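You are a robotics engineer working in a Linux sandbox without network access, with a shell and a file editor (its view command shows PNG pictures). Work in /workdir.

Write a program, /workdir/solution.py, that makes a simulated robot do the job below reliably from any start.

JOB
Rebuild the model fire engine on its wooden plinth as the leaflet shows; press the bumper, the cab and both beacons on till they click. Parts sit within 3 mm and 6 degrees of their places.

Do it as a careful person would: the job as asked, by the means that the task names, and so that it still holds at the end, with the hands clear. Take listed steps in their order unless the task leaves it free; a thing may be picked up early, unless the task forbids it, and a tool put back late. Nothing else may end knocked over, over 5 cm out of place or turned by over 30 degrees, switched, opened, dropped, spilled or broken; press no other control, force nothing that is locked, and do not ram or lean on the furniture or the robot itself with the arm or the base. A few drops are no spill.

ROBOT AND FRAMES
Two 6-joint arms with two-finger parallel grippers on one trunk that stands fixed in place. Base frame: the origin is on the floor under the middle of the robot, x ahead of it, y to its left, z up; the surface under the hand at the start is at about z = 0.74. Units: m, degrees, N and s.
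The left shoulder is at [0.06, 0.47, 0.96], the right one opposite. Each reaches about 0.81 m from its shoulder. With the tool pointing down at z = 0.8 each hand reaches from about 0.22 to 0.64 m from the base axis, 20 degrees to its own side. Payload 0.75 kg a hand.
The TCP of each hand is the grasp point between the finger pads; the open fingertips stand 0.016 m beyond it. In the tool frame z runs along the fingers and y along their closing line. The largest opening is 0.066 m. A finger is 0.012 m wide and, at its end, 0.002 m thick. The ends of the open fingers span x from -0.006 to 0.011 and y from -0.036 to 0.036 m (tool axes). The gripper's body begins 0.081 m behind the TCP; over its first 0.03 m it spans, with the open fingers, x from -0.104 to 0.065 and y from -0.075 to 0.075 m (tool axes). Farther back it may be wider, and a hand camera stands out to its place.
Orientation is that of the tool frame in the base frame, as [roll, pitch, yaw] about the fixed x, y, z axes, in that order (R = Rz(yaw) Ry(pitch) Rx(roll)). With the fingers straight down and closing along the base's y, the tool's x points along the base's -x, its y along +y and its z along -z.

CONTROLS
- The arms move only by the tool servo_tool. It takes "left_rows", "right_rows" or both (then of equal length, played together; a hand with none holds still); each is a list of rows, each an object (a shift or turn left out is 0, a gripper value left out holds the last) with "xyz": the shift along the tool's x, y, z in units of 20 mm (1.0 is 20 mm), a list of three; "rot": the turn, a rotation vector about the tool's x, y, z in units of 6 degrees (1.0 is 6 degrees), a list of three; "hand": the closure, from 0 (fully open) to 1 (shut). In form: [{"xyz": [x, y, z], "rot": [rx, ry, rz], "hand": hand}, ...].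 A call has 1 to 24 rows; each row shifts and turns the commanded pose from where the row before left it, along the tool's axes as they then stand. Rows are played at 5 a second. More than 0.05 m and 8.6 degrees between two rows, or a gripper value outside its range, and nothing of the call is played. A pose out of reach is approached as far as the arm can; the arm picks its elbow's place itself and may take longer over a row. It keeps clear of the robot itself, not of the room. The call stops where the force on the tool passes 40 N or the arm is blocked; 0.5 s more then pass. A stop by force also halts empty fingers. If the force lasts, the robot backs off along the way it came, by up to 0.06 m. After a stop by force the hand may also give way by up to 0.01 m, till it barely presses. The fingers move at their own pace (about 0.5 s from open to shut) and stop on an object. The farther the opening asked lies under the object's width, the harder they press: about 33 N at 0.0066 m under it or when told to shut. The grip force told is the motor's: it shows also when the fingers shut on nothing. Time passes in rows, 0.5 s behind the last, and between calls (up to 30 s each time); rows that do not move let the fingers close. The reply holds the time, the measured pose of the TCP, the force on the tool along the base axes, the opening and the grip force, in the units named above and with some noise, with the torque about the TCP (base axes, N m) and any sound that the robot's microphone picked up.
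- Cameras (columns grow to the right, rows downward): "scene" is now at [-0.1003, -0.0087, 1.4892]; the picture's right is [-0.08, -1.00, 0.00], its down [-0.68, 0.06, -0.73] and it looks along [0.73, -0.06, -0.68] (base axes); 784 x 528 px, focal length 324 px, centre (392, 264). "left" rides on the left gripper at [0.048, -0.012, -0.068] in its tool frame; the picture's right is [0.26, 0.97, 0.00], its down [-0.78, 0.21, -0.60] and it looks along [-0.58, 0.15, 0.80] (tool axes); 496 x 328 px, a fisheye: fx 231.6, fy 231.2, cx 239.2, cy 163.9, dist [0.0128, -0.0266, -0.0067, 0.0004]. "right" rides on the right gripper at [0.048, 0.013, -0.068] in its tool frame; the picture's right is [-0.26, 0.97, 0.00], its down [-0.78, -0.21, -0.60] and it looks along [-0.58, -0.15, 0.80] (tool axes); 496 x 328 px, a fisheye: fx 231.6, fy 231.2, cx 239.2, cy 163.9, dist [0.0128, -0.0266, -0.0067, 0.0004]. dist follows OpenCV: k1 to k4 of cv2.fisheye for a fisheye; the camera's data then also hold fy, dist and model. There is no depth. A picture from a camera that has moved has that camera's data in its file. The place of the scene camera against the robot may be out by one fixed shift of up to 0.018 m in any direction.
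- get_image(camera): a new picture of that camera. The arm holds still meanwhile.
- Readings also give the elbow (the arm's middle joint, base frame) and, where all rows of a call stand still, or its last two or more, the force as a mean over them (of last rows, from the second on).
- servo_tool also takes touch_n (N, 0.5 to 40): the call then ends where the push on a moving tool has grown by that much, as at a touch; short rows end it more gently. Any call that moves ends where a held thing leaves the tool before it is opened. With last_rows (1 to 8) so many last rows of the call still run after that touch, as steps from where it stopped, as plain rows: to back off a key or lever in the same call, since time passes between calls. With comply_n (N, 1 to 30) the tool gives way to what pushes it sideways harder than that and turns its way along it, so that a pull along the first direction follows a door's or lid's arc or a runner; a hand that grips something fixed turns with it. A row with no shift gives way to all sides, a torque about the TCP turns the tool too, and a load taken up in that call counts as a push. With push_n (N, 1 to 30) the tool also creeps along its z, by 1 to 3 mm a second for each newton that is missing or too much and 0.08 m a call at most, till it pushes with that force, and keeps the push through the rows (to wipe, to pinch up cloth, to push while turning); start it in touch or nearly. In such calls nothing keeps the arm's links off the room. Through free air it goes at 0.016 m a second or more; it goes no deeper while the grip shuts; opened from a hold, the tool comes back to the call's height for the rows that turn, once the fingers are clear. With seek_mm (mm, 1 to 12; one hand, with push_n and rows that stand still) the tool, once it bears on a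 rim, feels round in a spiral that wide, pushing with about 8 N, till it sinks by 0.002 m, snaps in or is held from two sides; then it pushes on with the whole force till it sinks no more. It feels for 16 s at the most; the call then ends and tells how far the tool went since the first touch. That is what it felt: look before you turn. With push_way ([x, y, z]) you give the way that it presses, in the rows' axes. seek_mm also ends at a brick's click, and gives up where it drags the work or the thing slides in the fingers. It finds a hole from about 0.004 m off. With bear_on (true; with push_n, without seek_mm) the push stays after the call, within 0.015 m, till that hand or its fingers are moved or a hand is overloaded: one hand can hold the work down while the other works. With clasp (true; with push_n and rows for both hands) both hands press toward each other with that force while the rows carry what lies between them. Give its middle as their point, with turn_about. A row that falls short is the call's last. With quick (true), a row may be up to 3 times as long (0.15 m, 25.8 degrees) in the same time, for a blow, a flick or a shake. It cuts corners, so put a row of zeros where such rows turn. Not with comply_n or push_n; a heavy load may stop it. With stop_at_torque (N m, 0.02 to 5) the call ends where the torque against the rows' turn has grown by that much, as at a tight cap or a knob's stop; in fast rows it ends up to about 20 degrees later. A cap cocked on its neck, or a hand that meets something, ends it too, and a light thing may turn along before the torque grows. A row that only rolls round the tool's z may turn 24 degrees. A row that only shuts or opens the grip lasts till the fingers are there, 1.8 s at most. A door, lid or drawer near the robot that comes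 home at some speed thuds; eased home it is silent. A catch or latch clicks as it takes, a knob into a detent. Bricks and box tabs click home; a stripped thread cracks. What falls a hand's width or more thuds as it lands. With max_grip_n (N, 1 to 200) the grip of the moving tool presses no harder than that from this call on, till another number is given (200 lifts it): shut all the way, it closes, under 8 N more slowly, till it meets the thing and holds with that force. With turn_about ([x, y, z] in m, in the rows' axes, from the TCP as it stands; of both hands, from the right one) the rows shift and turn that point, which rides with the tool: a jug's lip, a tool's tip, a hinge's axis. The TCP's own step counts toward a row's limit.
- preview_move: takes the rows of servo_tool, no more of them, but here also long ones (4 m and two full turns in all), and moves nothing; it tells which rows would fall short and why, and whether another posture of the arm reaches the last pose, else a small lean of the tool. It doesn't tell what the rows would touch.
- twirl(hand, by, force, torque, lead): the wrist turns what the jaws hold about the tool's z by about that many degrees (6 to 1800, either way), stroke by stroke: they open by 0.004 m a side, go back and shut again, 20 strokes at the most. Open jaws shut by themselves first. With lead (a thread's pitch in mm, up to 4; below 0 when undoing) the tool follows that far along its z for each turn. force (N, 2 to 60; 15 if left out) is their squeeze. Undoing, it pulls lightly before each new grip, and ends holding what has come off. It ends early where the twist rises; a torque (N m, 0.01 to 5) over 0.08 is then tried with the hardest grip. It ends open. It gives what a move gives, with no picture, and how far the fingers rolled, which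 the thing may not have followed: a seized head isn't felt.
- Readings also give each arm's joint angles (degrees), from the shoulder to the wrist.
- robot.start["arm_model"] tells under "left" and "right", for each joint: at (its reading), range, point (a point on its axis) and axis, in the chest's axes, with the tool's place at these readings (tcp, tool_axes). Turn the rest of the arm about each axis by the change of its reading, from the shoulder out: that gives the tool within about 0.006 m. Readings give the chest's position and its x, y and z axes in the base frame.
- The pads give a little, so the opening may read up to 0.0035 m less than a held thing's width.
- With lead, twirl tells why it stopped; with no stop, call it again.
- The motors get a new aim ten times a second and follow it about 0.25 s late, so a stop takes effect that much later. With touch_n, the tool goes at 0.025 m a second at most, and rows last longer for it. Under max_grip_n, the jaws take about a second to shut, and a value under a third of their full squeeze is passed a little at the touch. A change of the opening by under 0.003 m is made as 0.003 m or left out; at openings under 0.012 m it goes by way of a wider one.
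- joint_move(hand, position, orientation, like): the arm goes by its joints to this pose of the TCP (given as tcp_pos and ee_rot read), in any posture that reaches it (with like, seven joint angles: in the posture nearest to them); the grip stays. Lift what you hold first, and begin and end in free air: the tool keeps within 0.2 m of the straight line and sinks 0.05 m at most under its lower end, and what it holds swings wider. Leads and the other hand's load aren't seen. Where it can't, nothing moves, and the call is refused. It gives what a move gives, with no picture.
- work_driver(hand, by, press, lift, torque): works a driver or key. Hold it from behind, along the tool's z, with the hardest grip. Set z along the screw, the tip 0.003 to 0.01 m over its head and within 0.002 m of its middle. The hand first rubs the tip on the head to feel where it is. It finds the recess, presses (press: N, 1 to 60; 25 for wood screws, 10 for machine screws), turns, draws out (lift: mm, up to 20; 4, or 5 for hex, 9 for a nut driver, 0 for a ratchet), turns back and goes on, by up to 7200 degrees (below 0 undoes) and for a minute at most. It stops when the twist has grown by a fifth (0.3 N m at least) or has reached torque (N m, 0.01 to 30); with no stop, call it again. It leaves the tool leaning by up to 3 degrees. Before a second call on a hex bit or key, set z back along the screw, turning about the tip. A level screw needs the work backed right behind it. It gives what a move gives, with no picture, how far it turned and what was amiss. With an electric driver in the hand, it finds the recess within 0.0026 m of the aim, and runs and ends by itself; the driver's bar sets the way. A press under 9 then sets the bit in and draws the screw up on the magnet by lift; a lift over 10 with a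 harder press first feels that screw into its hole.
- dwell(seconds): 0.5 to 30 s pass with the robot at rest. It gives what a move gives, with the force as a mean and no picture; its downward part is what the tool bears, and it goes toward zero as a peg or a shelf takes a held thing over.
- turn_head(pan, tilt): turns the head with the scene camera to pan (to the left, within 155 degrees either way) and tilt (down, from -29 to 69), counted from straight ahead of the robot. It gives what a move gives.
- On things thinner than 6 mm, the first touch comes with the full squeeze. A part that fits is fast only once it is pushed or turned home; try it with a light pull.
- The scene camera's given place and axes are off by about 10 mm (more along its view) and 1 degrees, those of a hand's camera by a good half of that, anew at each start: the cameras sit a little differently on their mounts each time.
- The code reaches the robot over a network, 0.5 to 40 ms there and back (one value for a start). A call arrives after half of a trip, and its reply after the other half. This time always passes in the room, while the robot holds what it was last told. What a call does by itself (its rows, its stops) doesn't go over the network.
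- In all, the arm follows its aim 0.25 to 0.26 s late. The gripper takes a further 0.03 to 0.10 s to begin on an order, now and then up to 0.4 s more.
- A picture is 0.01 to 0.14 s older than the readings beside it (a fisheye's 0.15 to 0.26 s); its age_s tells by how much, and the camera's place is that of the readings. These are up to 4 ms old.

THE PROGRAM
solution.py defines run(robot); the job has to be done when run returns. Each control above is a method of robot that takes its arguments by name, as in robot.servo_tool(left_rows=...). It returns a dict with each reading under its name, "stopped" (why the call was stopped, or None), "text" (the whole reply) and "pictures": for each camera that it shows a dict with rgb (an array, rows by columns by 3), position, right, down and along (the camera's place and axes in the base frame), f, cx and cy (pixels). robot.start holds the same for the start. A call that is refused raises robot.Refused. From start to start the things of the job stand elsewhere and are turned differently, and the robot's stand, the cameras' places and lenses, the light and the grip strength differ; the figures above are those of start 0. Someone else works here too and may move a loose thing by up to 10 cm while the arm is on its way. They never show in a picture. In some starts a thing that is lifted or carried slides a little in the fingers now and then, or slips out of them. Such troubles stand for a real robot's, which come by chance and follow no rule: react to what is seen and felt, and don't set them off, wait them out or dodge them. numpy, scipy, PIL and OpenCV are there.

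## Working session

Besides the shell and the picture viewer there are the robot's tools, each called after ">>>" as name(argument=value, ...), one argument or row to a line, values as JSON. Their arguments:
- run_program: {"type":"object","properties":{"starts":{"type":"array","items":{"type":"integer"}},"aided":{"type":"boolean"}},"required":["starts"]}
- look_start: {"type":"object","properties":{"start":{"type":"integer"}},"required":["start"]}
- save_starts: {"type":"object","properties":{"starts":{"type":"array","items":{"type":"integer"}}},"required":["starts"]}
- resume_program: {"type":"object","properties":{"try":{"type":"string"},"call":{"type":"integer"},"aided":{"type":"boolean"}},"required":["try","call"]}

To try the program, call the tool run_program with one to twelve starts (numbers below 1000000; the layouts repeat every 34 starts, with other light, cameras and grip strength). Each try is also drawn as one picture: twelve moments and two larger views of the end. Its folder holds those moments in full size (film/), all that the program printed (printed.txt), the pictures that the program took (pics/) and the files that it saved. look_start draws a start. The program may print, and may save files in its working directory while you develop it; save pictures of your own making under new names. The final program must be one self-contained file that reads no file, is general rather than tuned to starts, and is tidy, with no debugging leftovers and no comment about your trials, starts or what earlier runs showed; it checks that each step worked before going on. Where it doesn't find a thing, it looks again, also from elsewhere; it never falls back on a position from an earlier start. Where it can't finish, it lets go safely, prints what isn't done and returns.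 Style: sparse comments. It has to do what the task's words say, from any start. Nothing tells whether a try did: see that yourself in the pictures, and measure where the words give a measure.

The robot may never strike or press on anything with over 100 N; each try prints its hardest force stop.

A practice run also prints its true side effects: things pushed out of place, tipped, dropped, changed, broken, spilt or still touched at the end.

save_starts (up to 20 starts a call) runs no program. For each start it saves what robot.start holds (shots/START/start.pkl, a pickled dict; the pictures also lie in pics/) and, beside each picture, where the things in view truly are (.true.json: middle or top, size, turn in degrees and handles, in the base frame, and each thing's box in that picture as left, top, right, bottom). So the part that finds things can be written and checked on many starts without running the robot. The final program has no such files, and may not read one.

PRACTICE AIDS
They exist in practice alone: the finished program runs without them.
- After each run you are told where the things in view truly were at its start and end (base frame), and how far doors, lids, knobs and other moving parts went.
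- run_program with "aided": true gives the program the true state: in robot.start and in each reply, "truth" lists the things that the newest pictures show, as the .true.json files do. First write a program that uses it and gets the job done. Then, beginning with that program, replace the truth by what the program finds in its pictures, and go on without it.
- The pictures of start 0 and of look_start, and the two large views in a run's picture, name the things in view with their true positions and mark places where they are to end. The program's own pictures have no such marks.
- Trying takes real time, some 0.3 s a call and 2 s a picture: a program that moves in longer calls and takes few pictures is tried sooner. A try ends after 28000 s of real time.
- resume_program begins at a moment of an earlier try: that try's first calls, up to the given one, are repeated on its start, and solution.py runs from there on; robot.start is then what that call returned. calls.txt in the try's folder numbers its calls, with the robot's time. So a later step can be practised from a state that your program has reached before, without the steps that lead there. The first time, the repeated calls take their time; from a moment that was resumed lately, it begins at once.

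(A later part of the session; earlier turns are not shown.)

```bash
cd /workdir && ls src && wc -l src/*.py && cat mk.sh && cat src/m_job.py
```

```text
a_geom.py
b_prim.py
b_qkit.py
c_pic.py
d_kin.py
e_fit.py
e_load.py
f_find.py
g_scene.py
h_arm.py
i_plan.py
k_look.py
m_job.py
x_log.py
y1.py
   214 src/a_geom.py
    24 src/b_prim.py
   247 src/b_qkit.py
   217 src/c_pic.py
   105 src/d_kin.py
    69 src/e_fit.py
    64 src/e_load.py
   174 src/f_find.py
   276 src/g_scene.py
   270 src/h_arm.py
   202 src/i_plan.py
   165 src/k_look.py
   385 src/m_job.py
   125 src/x_log.py
    23 src/y1.py
  2560 total
#!/bin/bash
cd /workdir
if [ $# = 0 ]; then cat src/[a-w]_*.py | grep -v '^ *note(' > solution.py; else cat src/[a-w]_*.py $(for f in "$@"; do echo src/$f.py; done) > solution.py; fi
python3 -m py_compile solution.py


# The job

# Where to try in turn when a part comes to stand on its pins' tips, in units of its play.
PECKS = np.array([(0, 0), (0, 0), (1, 0), (-1, 0), (0, 1), (0, -1), (1.3, 1.3), (-1.3, -1.3), (1.3, -1.3), (-1.3, 1.3),
                  (2.4, 0), (-2.4, 0), (0, 2.4), (0, -2.4)])


def squared(place, grasp, share=1.0):
    """Where a part at this place in the hand comes to lie when the jaws have closed on it and turned it square."""
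    middle = apply(grasp, PAD)
    face = np.eye(3)[np.abs(grasp[:3, 1]).argmax()]
    axis = place[:3, :3] @ face * np.sign(face @ grasp[:3, 1])
    R = turn(share * unit(np.cross(axis, [0, 1, 0])) * np.arccos(min(axis[1], 1))) @ place[:3, :3]
    return pose(apply(place, middle) * [1, 0, 1], R) @ pose(-middle)


class Builder(Bench):
    def look_round(self):
        self.get_bearings()
        pictures = self.survey()
        self.find([CHASSIS], pictures)
        if not self.loose:
            raise Defeat("the chassis can't be found")
        self.built["chassis"], = self.loose
        self.find(PARTS, pictures)

    def build(self):
        tries, shunned = Counter(), {name: [] for name, *_ in STEPS}
        for _ in range(3):
            while step := next((step for step in STEPS if step[0] not in self.built), None):
                tries[step[0]] += 1
                if tries[step[0]] > 12:
                    raise Defeat("the %s won't go on" % step[0])
                try:
                    self.transfer(step, shunned[step[0]])
                except Trouble as trouble:
                    note("TROUBLE", step[0], trouble)
                    self.recover(step)
                    self.review([step[2]])
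            if self.review([name for name, *_ in STEPS]):
                return
        raise Defeat("parts keep coming off")

    def review(self, names):
        """Inspects those of these parts that are only set on; any that has come off is loose again."""
        for name, kind, *_ in STEPS:
            if name in names and name in self.built and not kind.press and kind is not INTERIOR:
                thing = self.built.pop(name)
                if self.inspect(thing):
                    self.built[name] = thing
        return all(name in self.built for name in names)

    def seat(self, step):
        return self.built[step[2]].T @ pose(step[3])

    def at_hand(self, kind):
        """The loose parts of this kind, once all that is in doubt has been looked into."""
        for _ in range(3):
            if self.clues or self.scene.missing([kind] * PARTS.count(kind)):
                self.find(PARTS)
            if things := [thing for thing in self.loose if thing.kind is kind]:
                return things
        raise Defeat("the %s is nowhere to be seen" % kind.name)

    def transfer(self, step, shunned):
        """Takes the part to its seat, or to where it can be taken better."""
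        things = self.at_hand(step[1])
        seat = reachable_seat(self.arms, self.scene, things[0], self.seat(step))
        if seat is None:
            raise Defeat("the %s's seat is out of reach" % step[0])
        plans = [(plan_transfer(self.arms, self.scene, thing, seat, shunned, direct=thing.lead > 0.1 or not ground(thing.centre)), thing)
                 for thing in things]
        if not any(plan for plan, _ in plans):
            plans = [(plan_fetch(self.arms, self.scene, thing, shunned), thing) for thing in things]
        plan, thing = min(plans, key=lambda pair: pair[0].cost if pair[0] else np.inf)
        if plan is None:
            raise Trouble("no hand gets at the %s" % step[0])
        arm, thing.T = plan.arm, thing.T @ plan.spin
        note("PLAN", step[0], arm.side, "cost %.1f width %.1f opening %.1f" % (plan.cost, plan.width, plan.opening), thing.centre, "->", plan.goal is not None and plan.goal[:3, 3], plan.final, (thing.T @ plan.grasp)[:3, 2])
        shunned.append((arm, thing.T @ plan.grasp))
        self.park(but=arm)
        self.pick(thing, plan)
        shunned.pop()
        astray = offset(arm.load.place, inv(plan.grasp))
        note("   astray", fmt(astray), apply(arm.load.place @ plan.grasp, PAD) - PAD)
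        if plan.goal is None or np.linalg.norm(astray[3:]) > 6 * DEG or np.linalg.norm(apply(arm.load.place @ plan.grasp, PAD) - PAD) > 3:
            plan = plan_transfer(self.arms, self.scene, thing, seat, holder=arm, direct=plan.final)
            if thing.T[2, 2] < 0.7 and (plan is None or plan.cost > 40) and (tipping := plan_tipping(arm, self.scene)):
                note("   tipping", tipping.cost, tipping.goal[2, :3])
                plan, thing.lead = tipping, 0
            if plan is None:
                raise Trouble("there is no room to set the %s down" % step[0])
        if plan.final:
            self.insert(arm, step, plan.goal)
        else:
            self.set_down(arm, plan.goal)

    def recover(self, step):
        """Draws the hands up, and sets down what they still hold."""
        for arm, attempt in itertools.product(self.arms, range(4)):
            if arm.load and (arm.width < 1.2 or attempt == 3):
                self.lose(arm.load.thing, arm.tool[:3, 3])
                arm.load = None
            if arm.parked or attempt and not arm.load and arm.width > OPEN - 4:
                continue
            with contextlib.suppress(Trouble):
                if arm.room(arm.tool) < 15:
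                    arm.glide([backed(arm.tool, 35)], pace=12)
                if not arm.load:
                    arm.grip(OPEN)
                    continue
                self.in_hand(arm, arm.look())
                plan = attempt < 2 and plan_transfer(self.arms, self.scene, arm.load.thing, self.seat(step), holder=arm, direct=False)
                self.set_down(arm, plan.goal if plan else arm.load.origin)

    def locate(self, thing, pic, shift=2.0, angle=3.0, reaches=(3, 2)):
        """Refits a loose part with a new picture; the older ones count only if they agree."""
        alone = self.scene.fit(thing, [pic], rest_prior(thing, shift, angle), reaches=reaches)[0]
        moved = np.abs(apply(alone, thing.shape.corners) - apply(thing.T, thing.shape.corners)).max() > 2 and not thing.kind.round
        thing.pictures = [pic] if moved else thing.pictures[-3:] + [pic]
        return self.scene.refit(thing, thing.pictures, rest_prior(thing, shift, angle), reaches)

    def pick(self, thing, plan):
        arm = plan.arm

        def hold(dz=0.0):
            return backed(thing.T @ plan.grasp, dz)

        tips = apply(hold(), [(x, y * plan.opening / 2, 16) for x in (-1.1, 8.9) for y in (-1, 1)])
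        clear = max(apply(thing.T, thing.shape.corners)[:, 2].max() - tips[:, 2].min(), 4) + 3
        if arm.width < OPEN - 4:
            arm.grip(OPEN)
        arm.travel(hold(max(clear + 28, TALLEST - tips[:, 2].min())))
        pic = self.look(arm, thing)
        self.locate(thing, pic, 3, 4, (6, 4, 3, 2))
        likeness = self.scene.likeness(thing, pic)
        note("   likeness %.2f" % likeness)
        if likeness < 0.6:
            self.lose(thing, thing.centre)
            raise Trouble("the %s isn't where it was" % thing.kind.name)
        self.note_strays(pic, thing.centre)
        if self.clues:
            raise Trouble("things have been moved")
        if arm.strain(hold()) == np.inf or self.scene.hand_gap(hold(), plan.opening, [thing]) < -0.5:
            raise Trouble("the %s lies otherwise than thought" % thing.kind.name)
        arm.grip(plan.opening)
        arm.glide([hold(clear + 6)])
        arm.settle(hold(clear + 2), within=1.0)
        self.locate(thing, arm.look())
        for dz in np.arange(clear - 2, 1, -4):
            arm.step(hold(dz))
            if np.linalg.norm(arm.miss(hold(dz))[:2]) > 1.5:
                arm.settle(hold(dz), within=1.0, tries=3)
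        arm.settle(hold(), within=0.8)
        if arm.miss(hold())[2] > 3.5:
            raise Trouble("the fingers don't get down round the %s" % thing.kind.name)
        arm.relax()
        if np.linalg.norm(arm.miss(hold())) > 1.8:
            arm.settle(hold(), within=0.8)
        closing = arm.tool
        arm.grip(0, max_grip_n=25)
        note("   gripped", arm.width, arm.reply[arm.side + "_grasp_force"])
        if arm.width < 1.2 or abs(arm.width - plan.width) > 3 + 0.5 * plan.width * (plan.goal is None):
            arm.grip(plan.opening)
            self.lose(thing, thing.centre)
            raise Trouble("the grip on the %s missed" % thing.kind.name)
        arm.lower(closing, PAD, 1)
        pic = arm.look()
        place = inv(arm.tool) @ thing.T
        place[1, 3] -= apply(place @ plan.grasp, PAD)[1]
        fits = []
        for share in (0, 0.33, 0.67, 1) if plan.goal is None else [0 if thing.kind.round else 1]:
            thing.T = arm.tool @ squared(place, plan.grasp, share)
            doubt = (1.5, 4) if plan.goal is None else (np.array([0.7, 0.7, 0.2]), np.array([0.5, 0.5, 1]))
            fits.append((self.scene.refit(thing, [pic], spread(*doubt), (4, 3, 2)), thing.T))
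        share, thing.T = max(fits, key=lambda fit: fit[0])
        arm.load, thing.pictures = Load(thing, inv(arm.tool) @ thing.T, arm.width, pic.seen_from(arm.mount)), []
        note("   held", pic.n, fmt(offset(arm.load.place, place)), "%.2f" % share)
        arm.glide([raised(arm.tool, 25)], pace=12)
        if plan.goal is None:
            self.in_hand(arm, arm.look())

    def in_hand(self, arm, pic):
        arm.load.follow(pic.seen_from(arm.mount), -arm.tool[2, :3])
        arm.load.thing.T = arm.tool @ arm.load.place

    def set_down(self, arm, goal):
        load = arm.load
        arm.travel(raised(goal, 18) @ inv(load.place))
        self.in_hand(arm, arm.look())
        for dz in (9, 5, 2.5):
            arm.settle(raised(goal, dz) @ inv(load.place), within=2, tries=3)
        for dz in (1, 0, -1, -2):
            arm.step(raised(goal, dz) @ inv(load.place), learn=False)
            if apply(arm.tool @ load.place, load.thing.shape.corners)[:, 2].min() < 0.4:
                break
        load.thing.T = resting(load.thing.shape, arm.tool @ load.place)
        self.release(arm)
        pic = self.look(arm, load.thing)
        self.locate(load.thing, pic, reaches=(5, 3, 2))
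        note("   set down, likeness %.2f" % self.scene.likeness(load.thing, pic))
        if load.thing.doubtful or self.scene.likeness(load.thing, pic) < 1.1:
            self.lose(load.thing, load.thing.centre)

    def release(self, arm):
        """Opens as far as there is room, and draws back."""
        arm.relax()
        tool, thing = arm.tool, arm.load.thing
        margin = next((m for m in (16, 11, 7) if self.scene.hand_gap(tool, min(arm.width + m, OPEN), [thing], 3) > 1.5), 4)
        arm.load = None
        arm.grip(min(arm.width + margin, OPEN))
        for dz in np.arange(3, apply(thing.T, thing.shape.corners)[:, 2].max() - tool[2, 3] + 22, 4):
            arm.step(backed(tool, dz))
        arm.glide([backed(arm.tool, 30)], pace=12)
        arm.grip(OPEN)

    def watch(self, step, arm):
        """Refits the held part, the chassis and this step's carrier with a new picture."""
        pic, chassis, carrier = arm.look(), self.built["chassis"], self.built[step[2]]
        if arm.load:
            self.in_hand(arm, pic)
            pic = pic.seen_from(pic.T, pic.free & ~grown(pic.covered(arm.load.thing.shape.solids, arm.load.thing.T), 3))
        chassis.pictures = chassis.pictures[-1:] + [pic]
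        T, _, share = self.scene.fit(chassis, chassis.pictures, rest_prior(chassis, 1.0, 0.4), reaches=(4, 3, 2), most=700)
        note("   watch chassis", fmt(offset(T, chassis.T)), "%.2f" % share)
        shift = T @ inv(chassis.T)
        for thing in self.built.values():
            thing.T = T if thing is chassis else shift @ thing.T
        if carrier is not chassis:
            T, _, share = self.scene.fit(carrier, [pic], spread(np.array([0.5, 0.5, 0.1]), np.array([0.1, 0.1, 0.4])), reaches=(3, 2), most=500)
            note("   watch carrier", fmt(offset(T, carrier.T)), "%.2f" % share)
            carrier.T = T

    def insert(self, arm, step, goal):
        """Sets the held part on its pins, lets go, and presses it home if it clicks."""
        thing, twist = arm.load.thing, inv(self.seat(step)) @ goal
        arm.sounds, self.built["chassis"].pictures = "", []
        arm.travel(raised(goal, thing.kind.lead_in + 18) @ inv(arm.load.place))
        self.watch(step, arm)
        with self.steadying(self.built[step[2]], arm):
            self.peck(arm, step, twist)
            thing.T = self.seat(step) @ max(thing.kind.spins, key=lambda spin: np.trace(spin.T @ twist))
            if thing.kind is BEACON:  # fingertips would slide off its dome
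                arm.press(arm.load.place[:3, 3], thing.T[:3, 3])
            self.release(arm)
        if not (thing.kind.press and arm.clicked) and not self.inspect(thing, thing.kind.mistakes):
            raise Trouble("the %s doesn't sit" % step[0])
        if thing.kind.press and not arm.clicked:
            self.press_home(thing)
        self.built[step[0]] = thing

    def peck(self, arm, step, twist):
        """Lowers the held part gently, here and there if need be, till it slides onto its pins."""
        load, kind = arm.load, step[1]
        level, low_enough = kind.lead_in - 2, 2.0 if self.built[step[2]].kind.tail else 0.5

        def aim(dz, aside=(0, 0)):
            return nudge(self.seat(step) @ twist, np.array([*aside, dz, 0, 0, 0])) @ inv(load.place)

        def height():
            return arm.miss(aim(0), load.place[:3, 3])[2]

        for aside in PECKS * kind.play:
            if arm.strain(aim(0)) == np.inf or self.scene.hand_gap(aim(0), load.width, [load.thing]) < -1.5:
                raise Trouble("the %s sits badly in the hand" % step[0])
            arm.settle(aim(level + 2, aside), load.place[:3, 3], within=0.8, tries=6)
            self.watch(step, arm)
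            arm.settle(aim(level, aside), load.place[:3, 3], within=0.45)
            for dz in np.arange(level - 1.5, -3, -1.5):
                arm.step(aim(dz, aside), load.place[:3, 3], learn=dz > 1 and height() < dz + 3)
                note("   down %.1f" % dz, arm.miss(aim(0), load.place[:3, 3]), offset(arm.tool, aim(0))[3:] / DEG, arm.reply[arm.side + "_force"])
                if height() < low_enough or height() > dz + 5.2 and dz < level - 5:
                    break
            if height() < (2.8 if kind.shape.size[0] > 80 else min(kind.entry, 7.3) - 2.2):
                return
            level = max(height(), kind.entry) + 2
            arm.relax()
        raise Trouble("the %s doesn't find its pins" % step[0])

    @contextlib.contextmanager
    def steadying(self, carrier, busy):
        """Rests the other hand's fingertips on the tail of a part that would tip under the busy hand's push."""
        arm, found = next(arm for arm in self.arms if arm is not busy), None
        if carrier.kind.tail and arm.outward * (apply(carrier.T, carrier.kind.tail) - busy.tool[:3, 3])[1] > 0:
            tools, tips = touches(apply(carrier.T, carrier.kind.tail))
            apart = np.linalg.norm((tools - busy.tool)[:, :3] @ [0, 0, -130, 1], axis=1)
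            with self.scene.sharing(busy.hand):
                found = cheapest(touch_strains(arm, tools) + (np.maximum(320 - apart, 0) / 25) ** 2, lambda i: (
                    0 if self.scene.hand_gap(tools[i], 0, [carrier]) > 6 else np.inf, 0), 400)
        if found is None:
            yield
            return
        touch, tip = tools[found[0]], tips[found[0]]
        note("   STEADY", touch[:3, 2], "%.1f" % found[1], apart[found[0]])
        try:
            with self.scene.sharing(busy.hand):
                self.approach(arm, touch, tip)
            arm.lower(raised(touch, 1), tip, 0)
            arm.relax()
            note("   steady at", arm.miss(touch, tip))
            with self.scene.sharing(arm.hand):
                yield
        finally:
            with self.scene.sharing(busy.hand):
                if not arm.parked:
                    arm.glide([raised(arm.tool, 25)], pace=12)
                self.park(but=busy)
                arm.grip(OPEN)

    def approach(self, arm, touch, tip):
        """Brings the closed fingertips to just over where they are to touch."""
        arm.grip(0)
        arm.travel(raised(touch, 16))
        arm.look()
        for dz in (8, 4):
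            arm.settle(raised(touch, dz), tip, within=0.6)

    def judge(self, thing, pic, mistakes):
        """How much better a picture suits a part on its seat than off it, how surely it is there, and its best place off the seat."""
        seat, shape, fits = thing.T, thing.shape, []
        lifts = [pose((0, 0, 0.8)), pose((0, 0, 7.3))] + [pose((0, 0, 4), ry(s / shape.size[0])) for s in (10, -10) if shape.size[0] > 80]
        for k, start in enumerate([*lifts, *mistakes]):
            thing.T = seat @ start
            T, _, share = self.scene.fit(thing, [pic], spread(np.array([0.4, 0.4, 0.9]), 1), reaches=(3, 2))
            seated = k < len(lifts) and apply(T - seat, shape.corners)[:, 2].max() < 3.4
            fits.append((share + red_match(shape, T, [pic]) + self.scene.favours(pic, thing, T, fits[0][2] if fits else T), seated, T))
        thing.T = seat
        on, off = (max((fit for fit in fits if fit[1] == seated), key=lambda fit: fit[0], default=(fits[0][0] - 1, seated, seat))
                   for seated in (True, False))
        note("   SITS", thing.kind.name, pic.n, fmt(offset(on[2], seat)), "lead %.2f there %.2f" % (on[0] - off[0], self.scene.favours(pic, thing, on[2])))
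        return on[0] - off[0], self.scene.favours(pic, thing, (on if on[0] > off[0] else off)[2]), off[2]

    def inspect(self, thing, mistakes=()):
        """Whether a part, seen from the side, is down on its seat. In doubt it is looked at from elsewhere too."""
        pictures, verdicts, lead, there = [], [], 0, 0
        while len(pictures) < 3 and (lead < 0.25 or there < 0):
            if not (pic := self.view(thing.centre, max(110, thing.shape.radius + 30), 48, pictures, across=thing.length)):
                break
            pictures.append(pic)
            verdicts.append(self.judge(thing, pic, mistakes))
            lead, there = np.mean([verdict[:2] for verdict in verdicts], 0)
        if there < -0.05:
            self.lose(thing, thing.centre)
        elif lead < -0.2:
            thing.T = min(verdicts, key=lambda verdict: verdict[0])[2]
        return there >= -0.05 and lead >= -0.2

    def press_home(self, thing):
        """Presses on the part with closed fingertips till it clicks."""
        spot = apply(thing.T, thing.kind.press)
        tools, tips = touches(spot)
        costs, arm = min(((touch_strains(arm, tools), arm) for arm in self.arms), key=lambda option: option[0].min() + option[1].parked)
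        for _ in range(6):
            found = cheapest(costs, lambda i: (0.3 * max(4 - self.scene.hand_gap(tools[i], 0, [thing], 4), 0) ** 2, 0), 400)
            if found is None:
                break
            touch, tip = tools[found[0]], tips[found[0]]
            note("   PRESS", thing.kind.name, touch[:3, 2], touch[:3, 0], "%.1f" % found[1])
            costs += np.abs(tools - touch)[:, :3, :3].max((1, 2)) < 0.6
            self.park(but=arm)
            self.approach(arm, touch, tip)
            arm.sounds = ""
            for dz in (2, 0, -1):
                arm.step(raised(touch, dz), tip, learn=False)
            arm.press(tip, spot)
            arm.glide([raised(touch, 25)], pace=12)
            arm.grip(OPEN)
            if arm.clicked:
                return
            if not self.inspect(thing):
                raise Trouble("the %s came off under the fingers" % thing.kind.name)
        print("No click was heard from the %s." % thing.kind.name)


def run(robot):
    builder = Builder(robot)
    try:
        builder.look_round()
        builder.build()
    except (Trouble, Defeat) as trouble:
        print("Stopped: %s. Not done: %s." % (trouble, ", ".join(name for name, *_ in STEPS if name not in builder.built)))
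    with contextlib.suppress(Trouble):
        builder.park()
```

```bash
cd /workdir && cat src/h_arm.py
```

```text
# Moving an arm

OPEN = 66.0
LOWEST, HIGHEST = np.array([[-100, -95, 29, -160, 18, -165], [100, 68, 170, 160, 120, 165]]) * DEG
BIG = np.array([False, True, True, False, False, False])
STIFFNESS = 7 / DEG  # of the big joints, in N m


class Trouble(Exception):
    """Something didn't go as planned."""


class Defeat(Exception):
    """The job can't be finished."""


def sag(q):
    return (np.array([0, 1.3 * gravity_load(q)[1], 0.65, 0, 0, 0])) * DEG


def stiction(q):
    return np.array([0.17, 0.2 + 0.65 * abs(gravity_load(q)[1]), 0.3, 0.2, 0.2, 0.2]) * DEG


class Arm:
    """One arm. Its poses are the gripper's true ones in the world frame."""

    def __init__(self, robot, side, world_from_base, scene):
        self.robot, self.side, self.scene = robot, side, scene
        self.outward = 1 if side == "left" else -1
        self.shoulder = np.array([60, 470 * self.outward, 960.0])
        self.home = inverse(self.shoulder, pose((290, 480 * self.outward, 990), ry(np.pi)))[0]
        self.sounds = ""
        self.read(robot.start)
        self.mount = inv(self.reading) @ Picture(robot.start["pictures"][side]).told
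        self.cal = Calibration(self.shoulder, self.mount, world_from_base)
        self.trim, self.told = np.zeros(6), None
        self.load, self.finger_margin, self.parked, self.mats = None, None, False, []

    def read(self, reply):
        turned = Rotation.from_euler("xyz", reply[self.side + "_ee_rot"], degrees=True).as_matrix()
        self.reading = pose(1000 * np.array(reply[self.side + "_tcp_pos"]), turned)
        self.q = inverse(self.shoulder, self.reading)[0]
        self.width = 1000 * reply[self.side + "_gripper_width"]
        self.reply = reply
        self.sounds += reply.get("heard") or ""

    @property
    def tool(self):
        return self.tool_at(self.q)

    def tool_at(self, q):
        return self.cal.camera(q) @ inv(self.mount)

    @property
    def clicked(self):
        return self.sounds.endswith("snap")

    @property
    def hand(self):
        """The gripper as things that are in the other arm's way."""
        return [Thing(BODY, self.tool)] + [Thing(FINGER, T) for T in finger_poses(self.tool, self.width)]

    def levers(self, q, point):
        """How a point of the tool moves with each joint."""
        return np.array([apply(self.tool_at(q + d), point) - apply(self.tool_at(q), point) for d in np.eye(6) * 1e-4]).T * 1e4

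    def joints(self, tool):
        return self.cal.joints(tool @ self.mount)

    def strain(self, tools, upright=1.0):
        """How awkward these tool poses are; infinite where out of reach."""
        q, span = self.cal.true_joints(tools @ self.mount)
        q = q - self.cal.x[:6]
        lean = np.arccos(np.clip(-tools[..., 2, 2], -1, 1))
        cost = (upright * (lean / (30 * DEG)) ** 2 + (np.maximum(span - 540, 0) / 35) ** 2 + 0.3 * (q[..., 5] / np.pi) ** 2
                + (np.maximum(np.maximum(LOWEST - q, q - HIGHEST) / (15 * DEG) + 1, 0) ** 2).sum(-1))
        return np.where(((q > LOWEST) & (q < HIGHEST)).all(-1), cost, np.inf)

    def jump(self, q):
        """Goes by the joints to these readings; this also makes the commanded pose known."""
        self.told = forward(self.shoulder, q - sag(q))
        angles = Rotation.from_matrix(self.told[:3, :3]).as_euler("xyz", degrees=True)
        try:
            self.read(self.robot.joint_move(hand=self.side, position=(self.told[:3, 3] / 1000).tolist(), orientation=angles.tolist()))
        except self.robot.Refused:
            self.told = forward(self.shoulder, self.q - sag(self.q))

    def play(self, commands, **options):
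        """Commands these joint angles in turn. False if the robot stopped short."""
        rows = []
        for q in commands:
            goal = forward(self.shoulder, np.clip(q, LOWEST - 7 * DEG, HIGHEST + 4 * DEG))
            whole = offset(goal, self.told)
            count = int(max(np.linalg.norm(whole[:3]) / 48, np.linalg.norm(whole[3:]) / (8.3 * DEG))) + 1
            for _ in range(count):
                step = whole.reshape(2, 3) @ self.told[:3, :3] / count
                rows.append({"xyz": (step[0] / 20).tolist(), "rot": (step[1] / (6 * DEG)).tolist()})
                self.told = nudge(self.told, whole / count)
        return all(self.send(rows[i:i + 24], **options) for i in range(0, len(rows), 24))

    def send(self, rows, **options):
        self.read(self.robot.servo_tool(**{self.side + "_rows": rows}, **options))
        if self.reply["stopped"]:
            self.told = self.reading
            if self.load:
                self.read(self.robot.servo_tool(**{self.side + "_rows": [{"hand": 1}]}) | {"stopped": self.reply["stopped"]})
        if self.load and self.width < 1.2:
            raise Trouble("the %s slipped out" % self.load.thing.kind.name)
        return not self.reply["stopped"]

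    def grip(self, opening, **options):
        return self.send([{"hand": 1 - opening / OPEN}, {}], **options)

    def glide(self, corners, pace=35.0, rest=1):
        """Runs through these poses on straight legs, easing into each."""
        commands, start, q0 = [], self.tool, self.q
        for corner in corners:
            q1 = self.joints(corner)
            count = int(1.3 * max(np.linalg.norm((corner - start)[:3, 3]) / pace, np.abs(q1 - q0).max() / (8 * DEG))) + 1
            for u in np.arange(1, count + 1) / count:
                q = self.joints(self.between(start, corner, 0.5 * u + 0.25 * (1 - np.cos(np.pi * u))))
                commands.append(q - sag(q) + self.trim + np.clip((q1 - q0) / DEG, -1, 1) * stiction(q))
            start, q0 = corner, q1
        going = self.play(commands + commands[-1:] * rest)
        lag = self.q - sag(self.q) - inverse(self.shoulder, self.told)[0]
        if going and (np.abs(lag) > stiction(self.q) + 1.2 * DEG).any() and self.room(self.tool) > 8:
            self.trim[:] = 0
            self.jump(self.q)
        return going

    def between(self, a, b, u):
        q = self.joints(a) * (1 - u) + self.joints(b) * u
        return pose(a[:3, 3] * (1 - u) + b[:3, 3] * u, self.tool_at(q)[:3, :3])

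    def room(self, tool):
        skip = [self.load.thing] if self.load else []
        gap = self.scene.hand_gap(tool, self.width, skip, 20)
        return min(gap, self.scene.gap(self.load.thing.shape, tool @ self.load.place, skip, 20)) if self.load else gap

    def clear(self, a, b, margin):
        count = int(max(np.linalg.norm((b - a)[:3, 3]) / 15, np.abs(self.joints(b) - self.joints(a)).max() / (7 * DEG))) + 2
        return all(self.room(self.between(a, b, u)) > margin for u in np.linspace(0, 1, count))

    def route(self, start, goal):
        """Up, across at the lowest height that is free, and down."""
        least = 90 if np.linalg.norm((goal - start)[:2, 3]) > 60 and not self.load else 0
        for margin, height in itertools.product((16, 7), max(start[2, 3], goal[2, 3], least) + np.arange(0, 180, 20)):
            a, b = raised(start, height - start[2, 3]), raised(goal, height - goal[2, 3])
            if self.clear(a, b, margin) and all(self.clear(low, high, min(self.room(low) - 2, 4)) for low, high in ((start, a), (goal, b))):
                return [a, b, goal]
        return None

    def travel(self, goal):
        start = self.tool
        corners = self.route(start, goal)
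        if corners is None:
            hub = pose((-60, 250 * self.outward, 200), ry(np.pi))
            legs = self.route(start, hub), self.route(hub, goal)
            if None in legs:
                raise Trouble("no free way for the %s hand" % self.side)
            corners = legs[0] + legs[1]
        corners = [c for c, last in zip(corners, [start] + corners) if np.abs(c - last).max() > 1e-3] or [goal]
        self.parked = False
        if not self.glide(corners):
            raise Trouble("the %s arm was stopped on its way" % self.side)

    def step(self, goal, point=PAD, learn=True):
        """One small move toward the goal against the joints' friction. The big joints make up for the wrist."""
        q = self.joints(goal)
        moves = np.abs(q - self.q) > np.array([0, 0, 0, 0.3, 0.3, 0.25]) * DEG
        q = np.where(moves, q, self.q)
        J = self.levers(q, point)[:, :3]
        q[:3] += np.linalg.solve(J, apply(goal, point) - apply(self.tool_at(q), point))
        moves[:3] = np.abs(q - self.q)[:3] * np.linalg.norm(J, axis=0) > 0.25
        going = self.play([q - sag(q) + self.trim + moves * np.sign(q - self.q) * stiction(q)])
        if learn:
            self.trim = np.clip(self.trim + moves * np.clip(0.6 * (q - self.q), -0.3 * DEG, 0.3 * DEG), -DEG, DEG)
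        return going

    def relax(self):
        return self.play([self.q - sag(self.q) + self.trim])

    def miss(self, goal, point=PAD):
        return apply(self.tool, point) - apply(goal, point)

    def settle(self, goal, point=PAD, within=0.6, tries=10):
        for _ in range(tries):
            miss = self.miss(goal, point)
            if np.hypot(*miss[:2]) < within and abs(miss[2]) < 1.5 * within and np.linalg.norm(offset(self.tool, goal)[3:]) < 0.7 * DEG:
                return True
            self.step(goal, point)
        return False

    def lower(self, goal, point, within):
        """Leans down a little till the point is at the goal's height."""
        for dz in (0, -1, -2, -3):
            if self.miss(goal, point)[2] > within:
                self.step(raised(goal, dz), point, learn=False)

    def press(self, point, spot):
        """Bears straight down on the spot, harder and harder and with a little rocking, till it clicks or the point slips off."""
        start, hold = self.q, np.zeros(6)
        rocking = np.array([(0, 0, 0, a, b, 0) for a, b in ((1, 0), (0, 1), (-1, 0), (0, -1), (0, 0))]) * 0.6 * DEG
        for force, sway in ((6, 0), (10, 0), (14, 0), (18, 0), (18, 1), (22, 0), (26, 0), (26, 1), (30, 0)):
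            miss = apply(self.tool, point) - spot
            if self.clicked or miss[2] < -3 or np.hypot(*miss[:2]) > 3.2:
                break
            torques = -np.r_[1.2 * miss[:2], force] @ self.levers(self.q, point) / 1000
            lead = torques / STIFFNESS + np.sign(torques) * stiction(self.q)
            if not self.play(np.where(BIG, self.q + lead, start + hold) - sag(self.q) + (rocking if sway else np.zeros((2, 6)))):
                break
            hold += np.clip(start - self.q, -DEG, DEG)
            note("   press", force, sway, (self.q - start) / DEG, apply(self.tool, point) - spot, self.reply[self.side + "_force"], self.sounds)
        self.relax()

    def vantage(self, target, distance, wish):
        """The cost and pose of the best free view of the target. wish(headings, tilts) rates the ways to look."""
        ways = np.array(list(itertools.product(np.arange(0, 360, 10) * DEG, np.arange(0, 56, 7) * DEG, (1, 1.2, 1.45))))
        tools = np.array([pose(target, rz(heading) @ ry(np.pi - tilt)) @ pose((0, 0, -distance * farther), ry(36 * DEG))
                          for heading, tilt, farther in ways]) @ pose(-self.mount[:3, 3])
        costs = wish(ways[:, 0], ways[:, 1]) + 6 * (ways[:, 2] - 1) + self.strain(tools, 0.1)

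        def check(i):
            free = self.room(tools[i]) > 14 and not self.scene.blocks(apply(tools[i], self.mount[:3, 3]), target)
            return 0 if free else np.inf, tools[i]

        return (cheapest(costs, check, 400) or (None, np.inf, None))[1:]

    def look(self):
        self.read(self.robot.dwell(seconds=0.5))
        pic = Picture(self.robot.get_image(camera=self.side)["pictures"][self.side])
        sight = sight_grid(pic, self.cal.camera(self.q), self.cal.doubt(self.q))
        if sight:
            self.cal.learn(self.q, *sight)
        pic.T, pic.sure, pic.sightings, pic.opening = self.cal.camera(self.q), bool(sight), self.cal.sightings, self.width
        if self.finger_margin:
            self.mask_fingers(pic)
        return pic

    def appraise(self, *pictures):
        """Works out what in these pictures isn't the bare table, by the mat's colour in this camera."""
        for pic in pictures:
            mat = grown(pic.green, -3) & pic.free
            if mat.sum() > 3000:
                self.mats.append(np.median(tints(pic)[mat], 0))
        for pic in pictures:
            pic.mat = np.median(self.mats, 0)
            pic.evidence = paint_evidence(pic)
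        return pictures[-1]

    def mask_fingers(self, pic):
        for T in finger_poses(pic.T @ inv(self.mount), pic.opening):
            pic.free = (pic.free & ~grown(pic.covered(FINGER.solids[:1], T), self.finger_margin)
                        & ~grown(pic.covered(FINGER.solids[1:], T), 2 * self.finger_margin))

    def fit_fingers(self, pictures):
        """Finds how the camera sits against the fingers."""
        guess = inv(nudge(self.cal.mount, self.cal.x[12:18]))
        views = []
        for pic in pictures:
            tips = pic.seen_from(np.eye(4))
            for place in finger_poses(np.eye(4), pic.opening):
                cut = [(BLACK, block(BLACK, 25, (-10, 25), (-22, 30))[1])]
                views.append((tips.seen_from(np.eye(4), pic.frame & tips.covered(cut, guess @ place)), place, []))
        tool, _, share = fit_shape(FINGERTIP, guess, views, spread(2.5, 2.5), (14, 10, 7, 5, 3, 2, 2))
        self.mount, self.finger_margin = inv(tool), 3
        return share
```

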